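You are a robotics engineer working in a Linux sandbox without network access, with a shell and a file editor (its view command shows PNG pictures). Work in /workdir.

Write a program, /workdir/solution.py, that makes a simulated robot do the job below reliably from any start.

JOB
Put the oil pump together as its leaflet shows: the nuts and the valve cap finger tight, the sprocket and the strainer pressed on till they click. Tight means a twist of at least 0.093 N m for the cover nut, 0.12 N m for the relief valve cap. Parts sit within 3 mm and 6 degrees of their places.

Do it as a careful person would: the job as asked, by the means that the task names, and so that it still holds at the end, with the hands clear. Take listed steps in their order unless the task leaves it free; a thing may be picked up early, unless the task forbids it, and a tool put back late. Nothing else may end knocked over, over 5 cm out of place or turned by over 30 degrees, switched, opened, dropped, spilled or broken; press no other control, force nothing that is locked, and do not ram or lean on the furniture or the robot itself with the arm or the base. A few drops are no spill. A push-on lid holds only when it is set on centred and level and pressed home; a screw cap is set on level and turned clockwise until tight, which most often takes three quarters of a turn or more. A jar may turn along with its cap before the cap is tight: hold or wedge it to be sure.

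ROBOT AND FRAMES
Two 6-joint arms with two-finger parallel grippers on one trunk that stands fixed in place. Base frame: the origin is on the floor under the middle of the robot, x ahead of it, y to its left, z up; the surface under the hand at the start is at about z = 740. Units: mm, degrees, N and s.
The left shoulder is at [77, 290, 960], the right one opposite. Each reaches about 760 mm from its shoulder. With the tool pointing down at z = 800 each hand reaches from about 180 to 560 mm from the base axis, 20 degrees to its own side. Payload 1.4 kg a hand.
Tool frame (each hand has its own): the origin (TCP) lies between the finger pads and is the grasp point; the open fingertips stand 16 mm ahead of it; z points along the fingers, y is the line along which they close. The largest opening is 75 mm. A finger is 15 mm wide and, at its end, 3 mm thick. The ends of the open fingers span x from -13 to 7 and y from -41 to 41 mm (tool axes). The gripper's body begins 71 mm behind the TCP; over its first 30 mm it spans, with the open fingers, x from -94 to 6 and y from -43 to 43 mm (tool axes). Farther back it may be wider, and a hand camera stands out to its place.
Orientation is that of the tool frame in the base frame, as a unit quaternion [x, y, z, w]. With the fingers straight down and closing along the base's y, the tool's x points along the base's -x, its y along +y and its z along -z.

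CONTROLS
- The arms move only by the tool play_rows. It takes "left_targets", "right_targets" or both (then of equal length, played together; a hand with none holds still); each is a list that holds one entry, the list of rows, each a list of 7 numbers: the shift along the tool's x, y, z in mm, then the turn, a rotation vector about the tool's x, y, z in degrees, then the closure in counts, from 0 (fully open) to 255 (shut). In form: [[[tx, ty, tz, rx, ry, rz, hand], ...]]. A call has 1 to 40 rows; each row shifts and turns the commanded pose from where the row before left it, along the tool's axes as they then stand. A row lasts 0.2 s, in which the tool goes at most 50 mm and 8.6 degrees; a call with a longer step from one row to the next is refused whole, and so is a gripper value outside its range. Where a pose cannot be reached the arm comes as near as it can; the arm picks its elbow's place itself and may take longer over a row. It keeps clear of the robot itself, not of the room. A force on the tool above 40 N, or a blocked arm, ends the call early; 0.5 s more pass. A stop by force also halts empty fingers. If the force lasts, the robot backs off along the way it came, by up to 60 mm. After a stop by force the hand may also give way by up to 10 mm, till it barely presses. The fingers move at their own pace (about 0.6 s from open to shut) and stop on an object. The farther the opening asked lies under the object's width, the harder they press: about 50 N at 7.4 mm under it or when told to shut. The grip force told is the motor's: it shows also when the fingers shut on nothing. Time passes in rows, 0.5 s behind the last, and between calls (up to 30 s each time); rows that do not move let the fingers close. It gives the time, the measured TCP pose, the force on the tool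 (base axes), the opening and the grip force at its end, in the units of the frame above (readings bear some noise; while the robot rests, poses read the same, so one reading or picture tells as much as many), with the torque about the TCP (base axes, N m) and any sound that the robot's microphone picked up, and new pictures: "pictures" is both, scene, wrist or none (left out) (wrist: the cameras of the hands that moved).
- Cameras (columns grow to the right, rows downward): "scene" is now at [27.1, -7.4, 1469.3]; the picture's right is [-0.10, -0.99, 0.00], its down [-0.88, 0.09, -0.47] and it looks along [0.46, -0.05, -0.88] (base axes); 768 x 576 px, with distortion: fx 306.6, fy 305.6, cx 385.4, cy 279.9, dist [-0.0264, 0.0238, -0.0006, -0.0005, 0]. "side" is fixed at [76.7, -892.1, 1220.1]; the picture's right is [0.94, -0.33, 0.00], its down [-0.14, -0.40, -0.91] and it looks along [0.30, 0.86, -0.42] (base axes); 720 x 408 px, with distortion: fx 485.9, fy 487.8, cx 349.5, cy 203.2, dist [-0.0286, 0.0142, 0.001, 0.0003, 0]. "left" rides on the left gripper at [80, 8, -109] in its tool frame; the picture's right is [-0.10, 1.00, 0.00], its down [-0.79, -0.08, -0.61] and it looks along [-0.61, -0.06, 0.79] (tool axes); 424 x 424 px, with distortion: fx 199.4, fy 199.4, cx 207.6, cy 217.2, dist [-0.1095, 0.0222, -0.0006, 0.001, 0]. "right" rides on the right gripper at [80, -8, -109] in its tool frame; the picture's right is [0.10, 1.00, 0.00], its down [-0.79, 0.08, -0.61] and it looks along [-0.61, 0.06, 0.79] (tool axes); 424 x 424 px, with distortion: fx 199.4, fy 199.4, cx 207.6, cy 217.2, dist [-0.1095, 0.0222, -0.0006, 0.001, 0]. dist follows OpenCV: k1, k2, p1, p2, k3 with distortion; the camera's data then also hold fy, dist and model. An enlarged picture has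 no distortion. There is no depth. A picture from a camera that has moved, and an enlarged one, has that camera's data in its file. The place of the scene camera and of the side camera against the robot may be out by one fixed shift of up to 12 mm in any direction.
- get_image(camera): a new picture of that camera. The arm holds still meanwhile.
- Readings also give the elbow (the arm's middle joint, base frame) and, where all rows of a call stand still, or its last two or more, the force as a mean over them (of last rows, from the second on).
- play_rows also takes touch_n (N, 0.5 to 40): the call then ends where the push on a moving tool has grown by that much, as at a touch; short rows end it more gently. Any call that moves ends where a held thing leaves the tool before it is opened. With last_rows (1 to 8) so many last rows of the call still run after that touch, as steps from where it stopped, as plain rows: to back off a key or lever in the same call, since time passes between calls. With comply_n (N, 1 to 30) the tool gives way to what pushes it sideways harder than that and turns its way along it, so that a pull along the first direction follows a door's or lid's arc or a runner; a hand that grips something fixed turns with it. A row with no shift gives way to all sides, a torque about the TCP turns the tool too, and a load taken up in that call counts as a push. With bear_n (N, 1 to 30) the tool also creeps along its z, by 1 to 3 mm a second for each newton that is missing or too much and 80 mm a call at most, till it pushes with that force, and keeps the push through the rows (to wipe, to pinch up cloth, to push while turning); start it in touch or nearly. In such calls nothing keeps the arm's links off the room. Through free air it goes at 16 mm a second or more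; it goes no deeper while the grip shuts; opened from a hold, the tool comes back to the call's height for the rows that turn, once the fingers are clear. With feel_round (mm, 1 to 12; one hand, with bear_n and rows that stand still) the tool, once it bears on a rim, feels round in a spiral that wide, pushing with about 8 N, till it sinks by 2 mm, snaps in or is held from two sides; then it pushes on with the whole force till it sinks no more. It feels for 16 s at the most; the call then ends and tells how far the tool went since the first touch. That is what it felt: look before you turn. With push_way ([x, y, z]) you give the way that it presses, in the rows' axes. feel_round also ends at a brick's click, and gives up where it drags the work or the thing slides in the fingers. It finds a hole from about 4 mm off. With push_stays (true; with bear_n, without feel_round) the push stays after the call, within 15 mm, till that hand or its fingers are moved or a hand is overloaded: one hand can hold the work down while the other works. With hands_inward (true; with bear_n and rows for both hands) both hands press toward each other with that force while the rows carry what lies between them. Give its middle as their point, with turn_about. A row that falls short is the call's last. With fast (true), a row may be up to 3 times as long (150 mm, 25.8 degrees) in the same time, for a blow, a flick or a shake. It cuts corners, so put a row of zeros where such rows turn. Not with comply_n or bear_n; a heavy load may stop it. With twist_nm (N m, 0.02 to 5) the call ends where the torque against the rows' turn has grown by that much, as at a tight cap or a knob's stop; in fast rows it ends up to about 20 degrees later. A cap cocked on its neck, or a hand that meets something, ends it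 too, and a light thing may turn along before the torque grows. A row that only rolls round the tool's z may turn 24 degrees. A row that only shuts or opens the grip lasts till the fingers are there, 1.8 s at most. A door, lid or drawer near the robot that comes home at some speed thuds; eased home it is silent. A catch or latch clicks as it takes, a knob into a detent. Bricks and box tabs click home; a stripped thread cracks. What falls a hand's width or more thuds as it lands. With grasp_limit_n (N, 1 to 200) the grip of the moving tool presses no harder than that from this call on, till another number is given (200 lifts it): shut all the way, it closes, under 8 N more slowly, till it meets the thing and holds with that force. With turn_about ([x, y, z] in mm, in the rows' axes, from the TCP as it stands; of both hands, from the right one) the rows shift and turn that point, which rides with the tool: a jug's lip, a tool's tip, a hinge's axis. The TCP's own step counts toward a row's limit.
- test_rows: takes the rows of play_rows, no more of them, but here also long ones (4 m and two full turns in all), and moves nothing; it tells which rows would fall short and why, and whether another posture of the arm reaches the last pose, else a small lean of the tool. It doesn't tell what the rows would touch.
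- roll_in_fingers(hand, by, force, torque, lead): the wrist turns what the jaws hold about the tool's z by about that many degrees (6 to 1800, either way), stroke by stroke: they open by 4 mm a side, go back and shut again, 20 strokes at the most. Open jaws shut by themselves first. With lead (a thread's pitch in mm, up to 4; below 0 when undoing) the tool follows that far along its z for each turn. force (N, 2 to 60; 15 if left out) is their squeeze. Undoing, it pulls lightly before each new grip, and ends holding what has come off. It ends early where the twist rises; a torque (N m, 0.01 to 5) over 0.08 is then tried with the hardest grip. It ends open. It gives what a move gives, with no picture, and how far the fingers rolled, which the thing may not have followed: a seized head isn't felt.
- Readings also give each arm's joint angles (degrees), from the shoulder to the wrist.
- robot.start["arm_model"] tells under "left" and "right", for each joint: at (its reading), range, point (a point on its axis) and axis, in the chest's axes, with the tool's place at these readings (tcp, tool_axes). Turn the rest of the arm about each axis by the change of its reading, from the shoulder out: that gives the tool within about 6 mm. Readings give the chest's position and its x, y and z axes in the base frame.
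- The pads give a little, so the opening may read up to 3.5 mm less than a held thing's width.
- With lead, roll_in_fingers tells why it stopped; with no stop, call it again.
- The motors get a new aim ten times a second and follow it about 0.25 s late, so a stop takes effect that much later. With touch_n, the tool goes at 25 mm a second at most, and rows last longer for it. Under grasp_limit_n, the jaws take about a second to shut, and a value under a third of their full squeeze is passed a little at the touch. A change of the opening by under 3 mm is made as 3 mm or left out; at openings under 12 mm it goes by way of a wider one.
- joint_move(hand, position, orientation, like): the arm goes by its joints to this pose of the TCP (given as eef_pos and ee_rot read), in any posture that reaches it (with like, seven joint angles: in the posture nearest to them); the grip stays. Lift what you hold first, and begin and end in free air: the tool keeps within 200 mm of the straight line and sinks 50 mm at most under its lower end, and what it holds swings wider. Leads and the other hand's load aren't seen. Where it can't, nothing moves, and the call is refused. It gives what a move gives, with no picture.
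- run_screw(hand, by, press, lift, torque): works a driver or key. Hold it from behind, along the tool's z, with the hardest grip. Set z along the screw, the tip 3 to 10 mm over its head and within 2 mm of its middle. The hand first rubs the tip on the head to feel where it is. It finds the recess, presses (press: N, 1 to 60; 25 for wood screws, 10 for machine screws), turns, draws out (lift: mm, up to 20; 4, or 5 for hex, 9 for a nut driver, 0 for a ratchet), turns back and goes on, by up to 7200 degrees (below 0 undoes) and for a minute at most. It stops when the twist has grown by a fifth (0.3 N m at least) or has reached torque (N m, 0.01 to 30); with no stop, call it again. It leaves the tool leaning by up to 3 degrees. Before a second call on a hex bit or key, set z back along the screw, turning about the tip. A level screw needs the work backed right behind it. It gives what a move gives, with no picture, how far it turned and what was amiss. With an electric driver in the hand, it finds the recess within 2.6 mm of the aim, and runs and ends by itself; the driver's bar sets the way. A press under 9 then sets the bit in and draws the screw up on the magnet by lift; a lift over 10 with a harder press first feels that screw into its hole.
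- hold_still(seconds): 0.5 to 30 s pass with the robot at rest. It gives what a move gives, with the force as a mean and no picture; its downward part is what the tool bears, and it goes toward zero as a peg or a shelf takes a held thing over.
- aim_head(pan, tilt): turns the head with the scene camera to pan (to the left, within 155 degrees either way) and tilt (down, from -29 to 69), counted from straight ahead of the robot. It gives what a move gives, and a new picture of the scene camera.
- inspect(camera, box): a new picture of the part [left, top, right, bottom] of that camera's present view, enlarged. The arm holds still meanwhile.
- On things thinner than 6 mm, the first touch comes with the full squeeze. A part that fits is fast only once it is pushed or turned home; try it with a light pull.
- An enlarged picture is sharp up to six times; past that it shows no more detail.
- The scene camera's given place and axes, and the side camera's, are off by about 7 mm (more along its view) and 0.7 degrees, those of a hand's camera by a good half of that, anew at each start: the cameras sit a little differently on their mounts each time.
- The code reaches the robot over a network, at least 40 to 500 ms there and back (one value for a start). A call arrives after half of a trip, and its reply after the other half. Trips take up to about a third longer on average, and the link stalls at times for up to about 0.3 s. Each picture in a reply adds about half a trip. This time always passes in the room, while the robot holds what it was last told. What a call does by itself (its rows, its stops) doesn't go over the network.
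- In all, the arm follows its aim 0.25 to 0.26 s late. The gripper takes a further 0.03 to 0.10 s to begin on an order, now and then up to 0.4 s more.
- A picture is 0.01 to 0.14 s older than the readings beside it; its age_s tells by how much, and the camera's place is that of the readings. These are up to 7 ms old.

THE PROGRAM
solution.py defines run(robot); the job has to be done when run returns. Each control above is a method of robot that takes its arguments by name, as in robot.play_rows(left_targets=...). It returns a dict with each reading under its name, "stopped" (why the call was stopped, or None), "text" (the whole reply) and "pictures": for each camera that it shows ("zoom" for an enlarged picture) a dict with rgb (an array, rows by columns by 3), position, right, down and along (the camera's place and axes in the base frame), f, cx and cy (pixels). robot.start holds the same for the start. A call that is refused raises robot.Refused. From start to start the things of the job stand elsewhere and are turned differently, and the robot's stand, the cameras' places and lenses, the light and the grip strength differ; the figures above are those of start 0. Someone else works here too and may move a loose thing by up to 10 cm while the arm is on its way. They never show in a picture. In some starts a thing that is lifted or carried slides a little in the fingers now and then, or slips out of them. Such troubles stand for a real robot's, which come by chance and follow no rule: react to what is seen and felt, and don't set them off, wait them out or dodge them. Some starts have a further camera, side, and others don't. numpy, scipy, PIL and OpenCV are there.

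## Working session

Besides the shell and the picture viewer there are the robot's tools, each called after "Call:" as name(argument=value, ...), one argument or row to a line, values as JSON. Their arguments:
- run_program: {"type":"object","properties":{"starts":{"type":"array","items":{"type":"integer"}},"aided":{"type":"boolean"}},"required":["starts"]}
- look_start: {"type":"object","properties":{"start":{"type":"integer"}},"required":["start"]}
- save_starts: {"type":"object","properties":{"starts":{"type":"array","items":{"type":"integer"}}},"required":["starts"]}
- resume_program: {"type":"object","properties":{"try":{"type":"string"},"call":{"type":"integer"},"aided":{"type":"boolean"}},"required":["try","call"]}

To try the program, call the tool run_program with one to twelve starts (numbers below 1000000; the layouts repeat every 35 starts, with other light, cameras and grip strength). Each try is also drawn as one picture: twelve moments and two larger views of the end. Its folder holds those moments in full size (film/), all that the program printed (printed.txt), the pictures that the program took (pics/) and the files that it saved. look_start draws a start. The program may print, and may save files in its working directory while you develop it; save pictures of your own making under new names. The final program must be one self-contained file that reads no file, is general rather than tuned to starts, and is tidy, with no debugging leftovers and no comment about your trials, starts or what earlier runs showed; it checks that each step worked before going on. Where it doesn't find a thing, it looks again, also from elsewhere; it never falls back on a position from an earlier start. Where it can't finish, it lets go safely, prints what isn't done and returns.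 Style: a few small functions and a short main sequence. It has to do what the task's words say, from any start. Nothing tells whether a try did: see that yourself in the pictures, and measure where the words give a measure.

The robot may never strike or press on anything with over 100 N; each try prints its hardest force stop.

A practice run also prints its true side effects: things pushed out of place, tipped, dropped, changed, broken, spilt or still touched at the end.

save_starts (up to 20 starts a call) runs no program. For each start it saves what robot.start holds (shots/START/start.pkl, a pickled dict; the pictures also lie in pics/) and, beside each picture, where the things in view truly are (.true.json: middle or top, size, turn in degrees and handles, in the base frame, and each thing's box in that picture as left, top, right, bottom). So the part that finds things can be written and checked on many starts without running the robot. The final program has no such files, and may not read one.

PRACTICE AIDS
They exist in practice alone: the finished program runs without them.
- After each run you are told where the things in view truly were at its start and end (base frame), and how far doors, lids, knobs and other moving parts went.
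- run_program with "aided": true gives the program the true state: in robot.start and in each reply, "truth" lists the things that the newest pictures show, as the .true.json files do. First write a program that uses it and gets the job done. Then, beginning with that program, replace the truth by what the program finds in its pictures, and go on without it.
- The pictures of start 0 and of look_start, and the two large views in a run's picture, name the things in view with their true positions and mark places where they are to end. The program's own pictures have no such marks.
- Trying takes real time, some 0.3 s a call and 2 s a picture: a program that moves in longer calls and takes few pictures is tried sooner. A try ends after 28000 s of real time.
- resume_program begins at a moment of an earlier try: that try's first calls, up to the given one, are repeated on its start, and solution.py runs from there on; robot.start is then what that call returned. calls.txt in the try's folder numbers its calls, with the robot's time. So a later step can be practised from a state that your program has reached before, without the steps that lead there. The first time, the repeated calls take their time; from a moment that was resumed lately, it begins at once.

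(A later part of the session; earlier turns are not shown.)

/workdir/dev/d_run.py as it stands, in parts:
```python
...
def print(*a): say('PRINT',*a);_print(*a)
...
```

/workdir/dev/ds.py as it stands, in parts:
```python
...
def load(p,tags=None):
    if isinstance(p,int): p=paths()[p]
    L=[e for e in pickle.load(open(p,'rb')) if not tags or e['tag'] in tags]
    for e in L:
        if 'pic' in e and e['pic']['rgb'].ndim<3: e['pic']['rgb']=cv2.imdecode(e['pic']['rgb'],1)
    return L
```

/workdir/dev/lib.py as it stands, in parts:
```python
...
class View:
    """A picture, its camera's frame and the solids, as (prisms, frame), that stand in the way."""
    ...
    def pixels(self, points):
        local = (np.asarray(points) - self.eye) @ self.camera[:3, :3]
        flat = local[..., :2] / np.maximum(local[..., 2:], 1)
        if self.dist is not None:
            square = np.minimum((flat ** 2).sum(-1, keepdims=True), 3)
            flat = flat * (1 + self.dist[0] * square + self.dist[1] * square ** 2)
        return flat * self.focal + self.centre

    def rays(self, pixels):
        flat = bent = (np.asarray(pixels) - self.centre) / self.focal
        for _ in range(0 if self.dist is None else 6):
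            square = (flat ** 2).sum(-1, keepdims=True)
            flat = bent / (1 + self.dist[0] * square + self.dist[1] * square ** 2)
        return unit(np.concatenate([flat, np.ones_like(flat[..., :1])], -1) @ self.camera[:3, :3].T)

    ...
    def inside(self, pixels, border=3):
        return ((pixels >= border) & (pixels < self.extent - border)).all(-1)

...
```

View /workdir/dev/v.png

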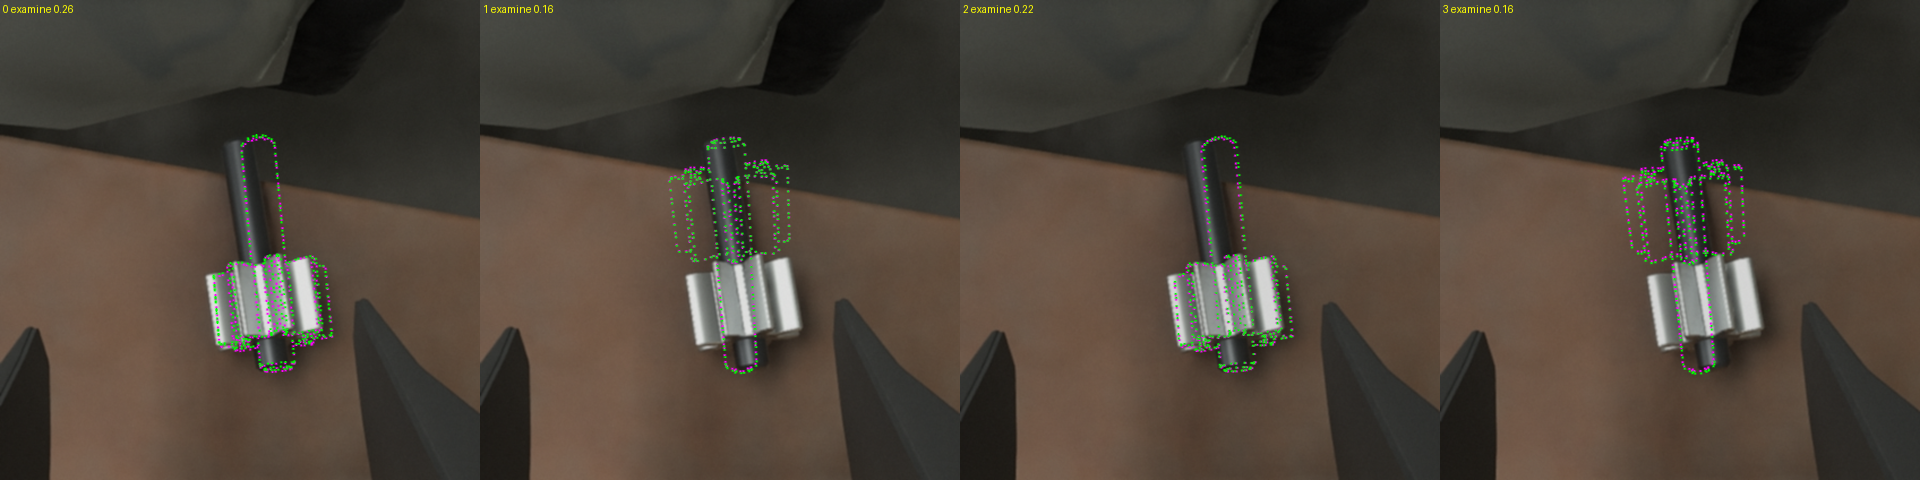

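```bash
cd /workdir/dev; export OPENBLAS_NUM_THREADS=1; cat study.py | head -40; python3 - <<'E'
from lib import *
import pickle
M=pickle.load(open('/tmp/tiles.pkl','rb'));T=[View(p) for p in M[1]['tiles']]
for a,b in ((2,3),(2,7),(7,8),(1,2)):
    A,B=T[a],T[b];px=np.array(list(product(range(5,768,7),range(5,576,7))),float);q=B.pixels(A.eye+1000*A.rays(px));k=B.inside(q)
    print(a,b,k.sum(),np.median(A.rgb[tuple(px[k].astype(int).T[::-1])]/(B.rgb[tuple(q[k].round().astype(int).T[::-1])]+1e-3),0))
E
```

```text
from lg import *
import json,time
def bench(n,az=0):
    class R: start=pickle.load(open(f'/workdir/shots/{n}/start.pkl','rb'))
    b=Bench(R);TT={(t['name'],*t['centre']):t for f in glob.glob(f'/workdir/shots/{n}/pics/*.true.json') for t in json.load(open(f))['things'] if 'size' in t}
    for t in TT.values():
        if t['name'] not in KINDS: continue
        K=KINDS[t['name']];h=t['size'][2];T=frame((*t['centre'][:2],t['centre'][2]-h/2 if t['centre'][2]-h/2>743 else 740),(0,0,t['yaw']))
        if t['tilt']:
            T=frame(t['centre'])@spin(2,t['yaw']+az)@spin(1,t['tilt'])@frame((0,0,-h/2))
            if t['tilt']>60: T[2,3]+=740-apply(T,K.shape.points)[:,2].min()
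        b.things.append(Thing(K,T))
        if K is BODY: b.body=b.things[-1]
    return b
if __name__=='__main__':
    b=bench(19);t=[t for t in b.things if t.kind is NUT][0]
    b.things.append(Thing(COVER,b.body.pose@frame((0,0,52))))
    rel=Relief(b.besides(t))
    goals=np.array([b.body.pose@frame((-46,30,67),(0,0,y)) for y in range(0,360,10)])
    for turns in((0,),(0,-40),(0,-40,-80)): print(turns,min(transfers(b.arms,t,goals,rel,21,turns),key=cost_of).cost)
    print(spin(2,(0,-40)).shape, t.pose[:3,3])
2 3 2378 [0.9999931  0.99999123 0.99998913]
2 7 2616 [0.99999324 0.99999145 0.9999898 ]
7 8 3444 [0.99999329 0.99999145 0.99998969]
1 2 2349 [1.00661585 1.00792851 0.99999237]
```

```bash
cd /workdir; ls; wc -l src/*.py dev/*.py; cat src/10_geom.py src/20_shapes.py
```

```text
dev
pics
runs
shots
solution.py
src
start0
    85 src/10_geom.py
   121 src/20_shapes.py
    95 src/25_parts.py
   193 src/30_view.py
   205 src/40_arm.py
   157 src/50_plan.py
   136 src/55_find.py
    75 src/60_calibrate.py
   503 src/70_skills.py
    52 src/90_main.py
    21 dev/ba0.py
    64 dev/base0.py
     9 dev/build.py
    46 dev/cal1.py
    22 dev/cal10.py
    11 dev/cal2.py
    41 dev/cal3.py
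    41 dev/cal4.py
    18 dev/cal5.py
    45 dev/cal6.py
    45 dev/cal7.py
    26 dev/cal8.py
    22 dev/cal9.py
    32 dev/d_aid.py
    67 dev/d_collect.py
    69 dev/d_e1.py
    27 dev/d_e2.py
    24 dev/d_e3.py
    25 dev/d_fr.py
    21 dev/d_grip.py
    39 dev/d_log.py
    35 dev/d_run.py
    10 dev/ds.py
     4 dev/ed.py
    14 dev/free.py
    12 dev/fric.py
    72 dev/geo2.py
    43 dev/geo3.py
    11 dev/geo_body.py
    18 dev/georef.py
     8 dev/lay.py
    34 dev/lg.py
  1570 dev/lib.py
    58 dev/mock.py
    16 dev/mont.py
    22 dev/mos.py
     6 dev/pick.py
    12 dev/plot.py
     7 dev/raw1.py
     5 dev/says.py
    13 dev/showlog.py
    10 dev/stiff.py
    21 dev/study.py
    21 dev/study2.py
     7 dev/study3.py
    21 dev/sv1.py
    21 dev/sv2.py
     9 dev/t.py
    99 dev/vis0.py
  4516 total
"""Puts the oil pump together in the order of its leaflet.

Every part is found by fitting the edges of its model to camera pictures.  The arms are
calibrated on the pump body first; each grasp and each insertion is then aligned by the
hand's own camera, and checked afterwards.  Units: mm, degrees, N.  Poses are 4x4 frames.
"""
from contextlib import suppress
from dataclasses import dataclass
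from functools import cache, cached_property
from itertools import product

import cv2
import numpy as np
from numpy.linalg import inv, norm
from scipy.optimize import least_squares
from scipy.spatial.transform import Rotation

TABLE_Z = 740.0
UP = np.array([0.0, 0.0, 1.0])


class Trouble(Exception):
    """A step did not work out; the message says which and how."""


# ---------------------------------------------------------------- frames

def frame(p=(0, 0, 0), turn=(0, 0, 0)):
    """A frame from a place and a rotation vector or matrix."""
    T = np.eye(4)
    T[:3, 3] = p
    T[:3, :3] = turn if np.ndim(turn) == 2 else cv2.Rodrigues(np.radians(np.array(turn, float)))[0]
    return T


def spin(axis, angle):
    """Frames that turn about axis 0, 1 or 2; angle may be an array."""
    a = np.radians(angle)
    T = np.tile(np.eye(4), np.shape(a) + (1, 1))
    i, j = (axis + 1) % 3, (axis + 2) % 3
    T[..., i, i] = T[..., j, j] = np.cos(a)
    T[..., j, i] = np.sin(a)
    T[..., i, j] = -np.sin(a)
    return T


def apply(T, points):
    return np.asarray(points, float) @ T[:3, :3].T + T[:3, 3]


def twist(T):
    """The shift and the rotation vector of a frame, as six numbers."""
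    return np.r_[T[:3, 3], Rotation.from_matrix(T[:3, :3]).as_rotvec(degrees=True)]


def raised(T, height):
    return frame((0, 0, height)) @ T


def turned_about(T, point, turn):
    return frame(point, turn) @ frame(-np.asarray(point)) @ T


def yaw_of(T):
    return np.degrees(np.arctan2(T[1, 0], T[0, 0]))


def tilt_of(T):
    return np.degrees(np.arccos(np.clip(T[2, 2], -1, 1)))


def wrap(angle, period=360):
    return (angle + period / 2) % period - period / 2


def matched(goal, T, period=0):
    """The goal, turned about its z to come nearest to a frame; by whole periods, if it has one."""
    yaw = yaw_of(inv(goal) @ T)
    return goal @ spin(2, yaw - wrap(yaw, period) if period else yaw)


def unit(v):
    return v / norm(v, axis=-1, keepdims=True)


# ---------------------------------------------------------------- shapes

def disc(r, x=0, y=0, n=24):
    a = np.arange(n) * 2 * np.pi / n
    return np.c_[x + r * np.cos(a), y + r * np.sin(a)]


def hexagon(across):
    return disc(across / np.sqrt(3), n=6)


def box(x0, x1, y0, y1):
    return np.array([(x1, y1), (x0, y1), (x0, y0), (x1, y0)], float)


def oblong(length, width, r, n=6):
    centres = box(r - length / 2, length / 2 - r, r - width / 2, width / 2 - r)
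    quarters = [np.radians(np.linspace(0, 90, n) + 90 * k) for k in range(4)]
    return np.vstack([c + r * np.c_[np.cos(a), np.sin(a)] for c, a in zip(centres, quarters)])


def toothed(count, flank):
    """A wheel's outline; flank lists (radius, half width) from a tooth's root to its tip."""
    tooth = np.array([(r, -w) for r, w in flank] + flank[::-1])
    return np.vstack([tooth @ spin(2, 360 * k / count)[:2, :2].T for k in range(count)])


@dataclass
class Prism:
    """An outline with holes between two heights.  top, foot and mouth give the chamfers
    at the outline's ends and the holes' upper ends; None leaves that edge out."""
    z0: float
    z1: float
    outline: np.ndarray
    top: float = 0
    foot: float = 0
    holes: tuple = ()
    mouth: float = 0

    def __post_init__(self):
        loops = [self.outline] + [hole[::-1] for hole in self.holes]
        self.loops = [loop[norm(loop - np.roll(loop, 1, 0), axis=1) > 0.05] for loop in loops]
        self.corners = np.array([(*p, z) for p in self.outline for z in (self.z0, self.z1)])
        self.sides = np.vstack([np.c_[loop, np.roll(loop, -1, 0) - loop] for loop in self.loops])

    def blocks(self, points, eye):
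        """Which of the points this prism hides from the eye."""
        ray = eye - points
        ends = (np.array([[self.z0 + 0.05], [self.z1 - 0.05]]) - points[:, 2]) / (ray[:, 2] + 1e-9)
        near, far = np.maximum(ends.min(0), 0), np.minimum(ends.max(0), 1)
        k = np.flatnonzero(near < far)
        x, y, dx, dy = self.sides.T
        x, y, rx, ry = x - points[k, :1], y - points[k, 1:2], ray[k, :1], ray[k, 1:2]
        det = rx * dy - ry * dx + 1e-12
        along_side, along_ray = (x * ry - y * rx) / det, (x * dy - y * dx) / det
        crossed = (along_side >= 0) & (along_side < 1)
        before = (crossed & (along_ray < near[k, None])).sum(1)
        hidden = np.zeros(len(points), bool)
        hidden[k] = (before % 2 == 1) | ((crossed & (along_ray < far[k, None])).sum(1) > before)
        return hidden

    def edges(self):
        """Yields start, end, the step off the solid, both faces' normals, and whether the edge is smooth."""
        for k, loop in enumerate(self.loops):
            top, foot = (self.mouth, None if self.foot is None else 0) if k else (self.top, self.foot)
            loop = np.c_[loop, np.zeros(len(loop))]
            normal = np.cross(unit(np.roll(loop, -1, 0) - loop), UP)
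            before = np.roll(normal, 1, 0)
            bend = (normal * before).sum(1)
            mitre = (normal + before) / (1 + bend[:, None])
            for z, chamfer, way in ((self.z1, top, UP), (self.z0, foot, -UP)):
                if chamfer is not None:
                    ring = loop - mitre * chamfer + z * UP
                    for a, b, n in zip(ring, np.roll(ring, -1, 0), normal):
                        yield a, b, n * (chamfer + 0.1), way, n + way * (chamfer > 0), False
                if chamfer:
                    ring = loop + z * UP - way * chamfer
                    for a, b, n in zip(ring, np.roll(ring, -1, 0), normal):
                        yield a, b, n * 0.1 + way * chamfer, n, n + way, False
            for p, m, n0, n1, smooth in zip(loop, mitre, before, normal, bend > 0.6):
                yield p + (self.z0 + (foot or 0)) * UP, p + (self.z1 - (top or 0)) * UP, m * 0.1, n0, n1, smooth


def blocked(prisms, T, points, eye):
    """Which points are hidden from the eye by prisms that stand at T."""
    points, eye = apply(inv(T), points), apply(inv(T), eye)
    return np.any([prism.blocks(points, eye) for prism in prisms], axis=0)


class Shape:
    """Prisms and loose wires, with points spread along their edges."""

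    def __init__(self, prisms=(), wires=(), step=1.5):
        self.prisms = list(prisms)
        edges = [edge for prism in prisms for edge in prism.edges()]
        edges += [(a, b, *np.zeros((3, 3)), False) for wire in wires for a, b in zip(wire, wire[1:])]
        start, end, off, *faces, smooth = (np.array(column) for column in zip(*edges))
        counts = np.maximum(1, np.round(norm(end - start, axis=1) / step)).astype(int)
        edge = np.repeat(np.arange(len(edges)), counts)
        part = np.concatenate([(np.arange(n) + 0.5) / n for n in counts])
        self.points = start[edge] + part[:, None] * (end - start)[edge]
        self.tangents, self.off, self.smooth = unit(end - start)[edge], off[edge], smooth[edge]
        self.faces = np.array(faces)[:, edge]
        self.middle = (self.points.min(0) + self.points.max(0)) / 2
        self.size = 2 * norm(self.points - self.middle, axis=1).max()

    def lowest(self, T):
        return apply(T, self.points)[:, 2].min()

    def seen(self, T, eye, most=None):
        """Indices of the edge points that show from the eye when the shape stands at T."""
        eye = apply(inv(T), eye)
        facing = ((eye - self.points) * self.faces).sum(2)
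        k = np.flatnonzero((facing.max(0) >= 0) & ~(self.smooth & (facing.min(0) > 0)))
        if most and len(k) > most:
            k = k[np.linspace(0, len(k) - 1, most).astype(int)]
        for prism in self.prisms:
            k = k[~prism.blocks(self.points[k] + self.off[k], eye)]
        return k
```

```bash
cd /workdir; cat src/25_parts.py src/30_view.py
```

```text
# ---------------------------------------------------------------- the pump and its parts

STUDS = ((47, 0), (-46, 30), (-46, -30))
DRIVE_X, IDLER_X, VALVE_X, SOCKET_X = -16, 16, 94, -92
FLOOR_Z, DECK_Z, STUD_Z, VALVE_Z, SOCKET_Z = 26.3, 51.0, 68.2, 72.0, 52.0
CASING = oblong(116, 84, 10)
TEETH = toothed(8, [(10.35, 2.2), (15.8, 2.6), (19.65, 0.9)])


@dataclass(eq=False)
class Kind:
    """A kind of thing.  Its shape repeats every period degrees about z (0: round).  The fingers
    close on grip = (x, z, width), at multiples of flats degrees (0: anywhere), with squeeze N.
    Left to itself it comes to rest at one of the tilts."""
    name: str
    shape: Shape
    period: float = 360
    grip: tuple = None
    flats: float = 0
    squeeze: float = 200
    colour: str = "grey"
    tilts: tuple = (0,)

    def variants(self, T, count=6):
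        """The frame, turned about its z in steps that cover the shape's period."""
        return list(T @ spin(2, np.arange(count) * self.period / count)) if 0 < self.period < 180 else [T]

    def stances(self, tilt):
        """Its frames when it rests at a tilt on level 0, facing all ways within half a turn."""
        if tilt % 180 == 0:
            T = raised(spin(1, tilt), self.shape.prisms[-1].z1 * (tilt != 0))
            return self.variants(T) if self.period < 180 else list(spin(2, np.arange(0, 360, 15)) @ T)
        T = max(self.variants(spin(1, tilt), 4), key=self.shape.lowest)
        return list(spin(2, np.arange(0, 180, 15)) @ raised(T, -self.shape.lowest(T)))


BODY = Kind("pump body", Shape([
    Prism(0, 11.2, box(-124.85, 124.85, -59.85, 59.85), foot=None),
    Prism(11.2, FLOOR_Z, CASING, top=None),
    Prism(FLOOR_Z, DECK_Z, CASING, foot=None, holes=[oblong(73, 41, 20.5, 9)]),
    Prism(FLOOR_Z, 51.3, disc(4.7, IDLER_X, n=16), top=0.8),
    Prism(11.2, VALVE_Z, disc(16.9, VALVE_X, n=32), holes=[disc(8.2, VALVE_X)], mouth=1.55),
    Prism(11.2, SOCKET_Z, disc(16.9, SOCKET_X, n=32), holes=[disc(9.2, SOCKET_X)], mouth=1.55),
    *(Prism(DECK_Z, STUD_Z, disc(3.9, *stud, n=16), top=0.8, foot=None) for stud in STUDS)], step=2), colour="blue")
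DRIVE = Kind("drive gear", Shape([
    Prism(0, 10, disc(6), top=None, foot=1.3), Prism(10, 34.8, TEETH),
    Prism(34.8, 83.2, disc(6), top=1.5)]), 45, (0, 65, 12), tilts=(0, 90, 108))
IDLER = Kind("idler gear", Shape([
    Prism(0, 25, TEETH, holes=[disc(5.4)], mouth=1.15)]), 45, (0, 13, 38.5), 22.5, tilts=(0, 90))
COVER = Kind("cover", Shape([
    Prism(1.7, 7.9, CASING, holes=[disc(4.75, *stud) for stud in STUDS]),
    Prism(7.9, 30, disc(13.95, DRIVE_X), holes=[disc(6.5, DRIVE_X)])], step=2), 360, (DRIVE_X, 19, 27.6))
NUT = Kind("nut", Shape([
    Prism(0.2, 1.8, disc(8.85), top=0.4),
    Prism(1.8, 12.8, hexagon(13), holes=[disc(4.3)])], step=0.8), 60, (0, 4.5, 13), 60, colour="brass", tilts=(0, 97, 180))
PLUNGER = Kind("plunger", Shape([
    Prism(0, 22, disc(8), top=0.55, foot=2)], step=0.8), 0, (0, 12.5, 16), colour="brass", tilts=(0, 90, 180))
SPRING = Kind("spring", Shape([
    Prism(1, 27, disc(7), holes=[disc(4.9)])], step=1), 0, (0, 16, 14), squeeze=15, colour="red", tilts=(0, 90))
CAP = Kind("valve cap", Shape([
    Prism(0, 6.5, disc(7.8), top=None, foot=1), Prism(6.5, 8.55, disc(13.6)),
    Prism(8.55, 19.5, hexagon(22)[::-1, ::-1], top=1.05)], step=1), 60, (0, 11.5, 22.5), 60, tilts=(0, 46, 104, 180))
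SPROCKET = Kind("sprocket", Shape([
    Prism(0.2, 5.1, toothed(18, [(22.65, 2.9), (27, 0.78)])),
    Prism(5.1, 19.8, disc(12), top=1.95)]), 20, (0, 8, 24), tilts=(0, 22, 36, 135, 180))
STRAINER = Kind("strainer", Shape([
    Prism(0, 7.2, disc(9), foot=1.1), Prism(7.2, 11, disc(9), foot=None),
    Prism(11, 50, disc(9), foot=None), Prism(55.8, 68.2, disc(24.2, n=36), top=1.45)]), 0, (0, 56, 48), tilts=(0, 74, 180))
GEAR_BOARD = Kind("gear board", Shape([Prism(0, 18, oblong(224, 80, 3, 3))], step=4), 180, colour="wood")
VALVE_BOARD = Kind("valve board", Shape([Prism(0, 24, oblong(230, 64, 3, 3))], step=4), 180, colour="wood")
LEAFLET = Kind("leaflet", Shape([Prism(0, 13.25 * k, box(9.65 * (k - 11), 97, -212, 212)) for k in range(1, 21)], step=99))


@dataclass(eq=False)
class Thing:
    kind: Kind
    pose: np.ndarray
    fitted: bool = False
    held: np.ndarray = None
    origin: np.ndarray = None

    @property
    def middle(self):
        return apply(self.pose, self.kind.shape.middle)

    @property
    def solid(self):
        return self.kind.shape.prisms, self.pose

    @property
    def lookalike(self):
        """As much of its solid as has the colours of the parts."""
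        return self.kind.shape.prisms[self.kind.colour in ("blue", "wood"):], self.pose


# ---------------------------------------------------------------- pictures

RESTING = (15, 15, 0.01, 0.01, 0.01, 8)  # how far a thing that stays flat on the table may stray in a fit


class View:
    """A picture, its camera's frame and the solids, as (prisms, frame), that stand in the way."""

    def __init__(self, picture, camera=None, screens=()):
        self.rgb = picture["rgb"]
        axes = np.c_[picture["right"], picture["down"], picture["along"]]
        given = frame(picture["position"], Rotation.from_matrix(axes).as_matrix())
        self.camera = given if camera is None else camera
        self.focal = np.array([picture["f"], picture.get("fy", picture["f"])])
        self.centre = np.array([picture["cx"], picture["cy"]])
        self.dist = picture.get("dist")
        self.extent = np.array(self.rgb.shape[1::-1])
        self.screens = list(screens)
        level = cv2.GaussianBlur(self.rgb.astype(np.float32), (0, 0), 0.8)
        self.light = cv2.GaussianBlur(level, (0, 0), 2) + 20
        self.slope = [cv2.Sobel(level, cv2.CV_32F, *order) / 8 for order in ((1, 0), (0, 1))]
        self.maps = {}

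    @property
    def eye(self):
        return self.camera[:3, 3]

    @cached_property
    def colours(self):
        """Masks of the materials in the picture.  The table's own colour sets the white balance."""
        red, green, blue = np.log(cv2.blur(self.rgb, (3, 3)) + np.float32(4)).transpose(2, 0, 1)
        u, v = red - green, green - blue
        for _ in range(2):
            warm = (u > 0.11) & (u < 0.4) & (v < u + 0.05)
            if warm.mean() > 0.1:
                u, v = u + 0.205 - np.median(u[warm]), v + 0.14 - np.median(v[warm])
        yellow, brass = v - 0.14 - 0.6 * (u - 0.205), v > 0.5
        return dict(table=(abs(yellow) < 0.065) & (u > 0.09) & (u < 0.38), wood=(yellow > 0.075) & (u > 0.09) & ~brass,
                    brass=brass, red=(u > 0.42) & ~brass, blue=u + v < -0.25, grey=(u < 0.09) & ~brass,
                    white=(u < 0.09) & ~brass & (green > np.median(green) + 0.5))

    def covered(self, solids, margin=0):
        """The mask of the pixels that solids cover, widened by a margin in pixels."""
        mask = np.zeros(self.extent[::-1], np.uint8)
        for prisms, T in solids:
            for prism in prisms:
                hull = cv2.convexHull(self.pixels(apply(T, prism.corners)).clip(-9999, 9999).round().astype(np.int32))
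                cv2.fillConvexPoly(mask, hull, 1)
                if margin >= 1:
                    cv2.polylines(mask, [hull], True, 1, 2 * int(margin))
        return mask > 0

    def box(self, point, size):
        """The picture's box of a size, in pixels, that lies about a point as nearly as it can."""
        half = np.minimum(size, self.extent - 2) / 2
        centre = np.clip(self.pixels(point), half + 0.5, self.extent - half - 0.5)
        return [*map(float, np.r_[centre - half, centre + half])]

    def pixels(self, points):
        local = (np.asarray(points) - self.eye) @ self.camera[:3, :3]
        flat = local[..., :2] / np.maximum(local[..., 2:], 1)
        if self.dist is not None:
            square = np.minimum((flat ** 2).sum(-1, keepdims=True), 3)
            flat = flat * (1 + self.dist[0] * square + self.dist[1] * square ** 2)
        return flat * self.focal + self.centre

    def rays(self, pixels):
        flat = bent = (np.asarray(pixels) - self.centre) / self.focal
        for _ in range(0 if self.dist is None else 6):
            square = (flat ** 2).sum(-1, keepdims=True)
            flat = bent / (1 + self.dist[0] * square + self.dist[1] * square ** 2)
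        return unit(np.concatenate([flat, np.ones_like(flat[..., :1])], -1) @ self.camera[:3, :3].T)

    def on_level(self, pixels, z):
        rays = self.rays(pixels)
        return self.eye + rays * (z - self.eye[2]) / np.minimum(rays[..., 2:], -1e-3)

    def scale(self, point):
        """Pixels per millimetre at a point."""
        return self.focal[0] / max((point - self.eye) @ self.camera[:3, 2], 1)

    def inside(self, pixels, border=3):
        return ((pixels >= border) & (pixels < self.extent - border)).all(-1)

    def depths(self, T, reach, count):
        """The frame, moved toward and away from the camera by up to reach mm."""
        return [frame(unit(T[:3, 3] - self.eye) * shift) @ T for shift in np.linspace(-reach, reach, count)]

    def trace(self, shape, T, most=900):
        """The shape's edge points in sight: their model places, pixels and normals in the picture."""
        k = shape.seen(T, self.eye, most)
        points = apply(T, shape.points[k])
        pixels = self.pixels(points)
        shown = self.inside(pixels)
        for prisms, stand in self.screens:
            shown[shown] = ~blocked(prisms, stand, points[shown], self.eye)
        k, points, pixels = k[shown], points[shown], pixels[shown]
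        along = self.pixels(points + 0.1 * shape.tangents[k] @ T[:3, :3].T) - pixels
        return shape.points[k], pixels, unit(along[:, ::-1] * (1, -1) + 1e-12)

    def edges_near(self, pixels, normals, reach):
        """For each pixel, the offset along its normal to the likeliest edge, and that edge's strength."""
        steps = np.arange(-np.ceil(2 * reach) - 1, np.ceil(2 * reach) + 2) / 2
        lines = (pixels[:, None] + steps[:, None] * normals[:, None]).astype(np.float32)
        light = cv2.remap(self.light, lines, None, cv2.INTER_NEAREST, borderMode=cv2.BORDER_REPLICATE)
        gx, gy = (cv2.remap(slope, lines, None, cv2.INTER_CUBIC) / light.mean(1, keepdims=True) for slope in self.slope)
        nx, ny = normals.T.astype(np.float32)[:, :, None, None]
        across, along = norm(gx * nx + gy * ny, axis=2), norm(gx * ny - gy * nx, axis=2)
        left, mid, right = across[:, :-2], across[:, 1:-1], across[:, 2:]
        strength = edginess(mid, along[:, 1:-1]) * ((mid >= left) & (mid > right))
        best = np.arange(len(pixels)), (strength / (1 + (1.5 * steps[1:-1] / reach) ** 2)).argmax(1)
        bulge = np.minimum(left[best] - 2 * mid[best] + right[best], -1e-9)
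        return steps[1:-1][best[1]] + np.clip((left[best] - right[best]) / bulge / 4, -0.5, 0.5), strength[best]

    def edge_maps(self, shrink):
        """Widened edge strength for eight directions, at a reduced size."""
        if shrink not in self.maps:
            gx, gy = (cv2.resize(slope / self.light, None, fx=1 / shrink, fy=1 / shrink, interpolation=cv2.INTER_AREA)
                      * np.float32(np.sqrt(shrink)) for slope in self.slope)
            parts = [norm(gx * np.float32(np.cos(a)) + gy * np.float32(np.sin(a)), axis=2)
                     for a in np.arange(8) * np.pi / 8]
            maps = [edginess(parts[k], parts[(k + 4) % 8]) for k in range(8)]
            self.maps[shrink] = [cv2.GaussianBlur(cv2.dilate(m, np.ones((2, 2))), (0, 0), 0.8) for m in maps]
        return self.maps[shrink]

    def slide(self, shape, T, reach, level=True):
        """Slides the shape over the picture by up to reach mm to where it meets the most edges.
        Returns (score, frame); it keeps its height if level, else it swings about the camera."""
        middle = apply(T, shape.middle)
        scale = self.scale(middle)
        shrink = int(np.clip(round(min(scale * shape.size / 45, 4)), 1, 4))
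        _, pixels, normals = self.trace(shape, T, 220)
        if len(pixels) < 12:
            return 0.0, T
        maps, r = self.edge_maps(shrink), int(reach * scale / shrink) + 1
        height, width = maps[0].shape
        votes = np.zeros((2 * r + 1, 2 * r + 1), np.float32)
        ways = np.round(np.arctan2(normals[:, 1], normals[:, 0]) * 8 / np.pi).astype(int) % 8
        for (x, y), way in zip(((pixels + 0.5) / shrink + 0.5).astype(int).tolist(), ways.tolist()):
            x0, x1, y0, y1 = max(x - r, 0), min(x + r + 1, width), max(y - r, 0), min(y + r + 1, height)
            votes[y0 - y + r:y1 - y + r, x0 - x + r:x1 - x + r] += maps[way][y0:y1, x0:x1]
        shift = (np.array(np.unravel_index(votes.argmax(), votes.shape))[::-1] - r) * shrink
        target = self.pixels(middle) + shift
        ray = self.rays(target)
        if level and ray[2] < -0.35:
            T = frame(self.on_level(target, middle[2]) - middle) @ T
        else:
            T = turned_about(T, self.eye, np.degrees(np.cross(unit(middle - self.eye), ray)))
        return float(votes.max() / len(pixels)), T

    def fit(self, shape, T, slack, axes=np.eye(3), reach=5.0, prior=None):
        """Draws the shape's edges onto the picture's.  slack is how far the shape may stray from
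        the prior (or T) along and about the axes.  Returns (share of edges found, frame)."""
        prior = T if prior is None else prior
        pivot = frame(apply(prior, shape.middle), axes)
        stray = twist(inv(pivot) @ T @ inv(prior) @ pivot)
        stiffness = 1 / np.square(slack)
        score = 0.0
        for reach in np.maximum(reach * np.array([1, 0.8, 0.6, 0.45, 0.35, 0.25, 0]), 1.5):
            model, pixels, normals = self.trace(shape, T)
            if len(model) < 12:
                return 0.0, T
            offsets, strength = self.edges_near(pixels, normals, reach)

            def misses(x):
                moved = pivot @ frame(x[:3], x[3:]) @ inv(pivot) @ prior
                return ((self.pixels(apply(moved, model)) - pixels) * normals).sum(1) - offsets

            miss = misses(stray)
            slopes = np.stack([misses(stray + 0.01 * e) - miss for e in np.eye(6)], 1) / 0.01
            for _ in range(3):
                weight = strength / (1 + (miss / (0.4 * reach)) ** 2) ** 1.5 * min(1, 150 / len(miss))
                weighted = slopes.T * weight / (reach / 2) ** 2
                step = -np.linalg.solve(weighted @ slopes + np.diag(stiffness), weighted @ miss + stiffness * stray)
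                stray, miss = stray + step, miss + slopes @ step
            T = pivot @ frame(stray[:3], stray[3:]) @ inv(pivot) @ prior
            score = float(np.mean(strength * (abs(miss) < 1)))
        return score, T

    def locate(self, shape, guesses, reach, slack, axes=np.eye(3), level=True, keep=3, rough=0):
        """The best fit, as (score, frame), that grows out of one of the guessed frames.
        With rough, a first fit reaches for edges that are so many pixels away."""
        slid = sorted((self.slide(shape, T, reach, level) for T in guesses), key=lambda found: -found[0])
        slid = [self.fit(shape, T, slack, axes, rough)[1] if rough else T for _, T in slid[:keep]]
        return max((self.fit(shape, T, slack, axes) for T in slid), key=lambda found: found[0])


def edginess(across, along):
    """Edge strength, 0 to 1, from the picture's slope across an edge and along it."""
    strength = np.maximum(across - 1.5 * along, 0)
    return strength / (strength + 0.02)
```

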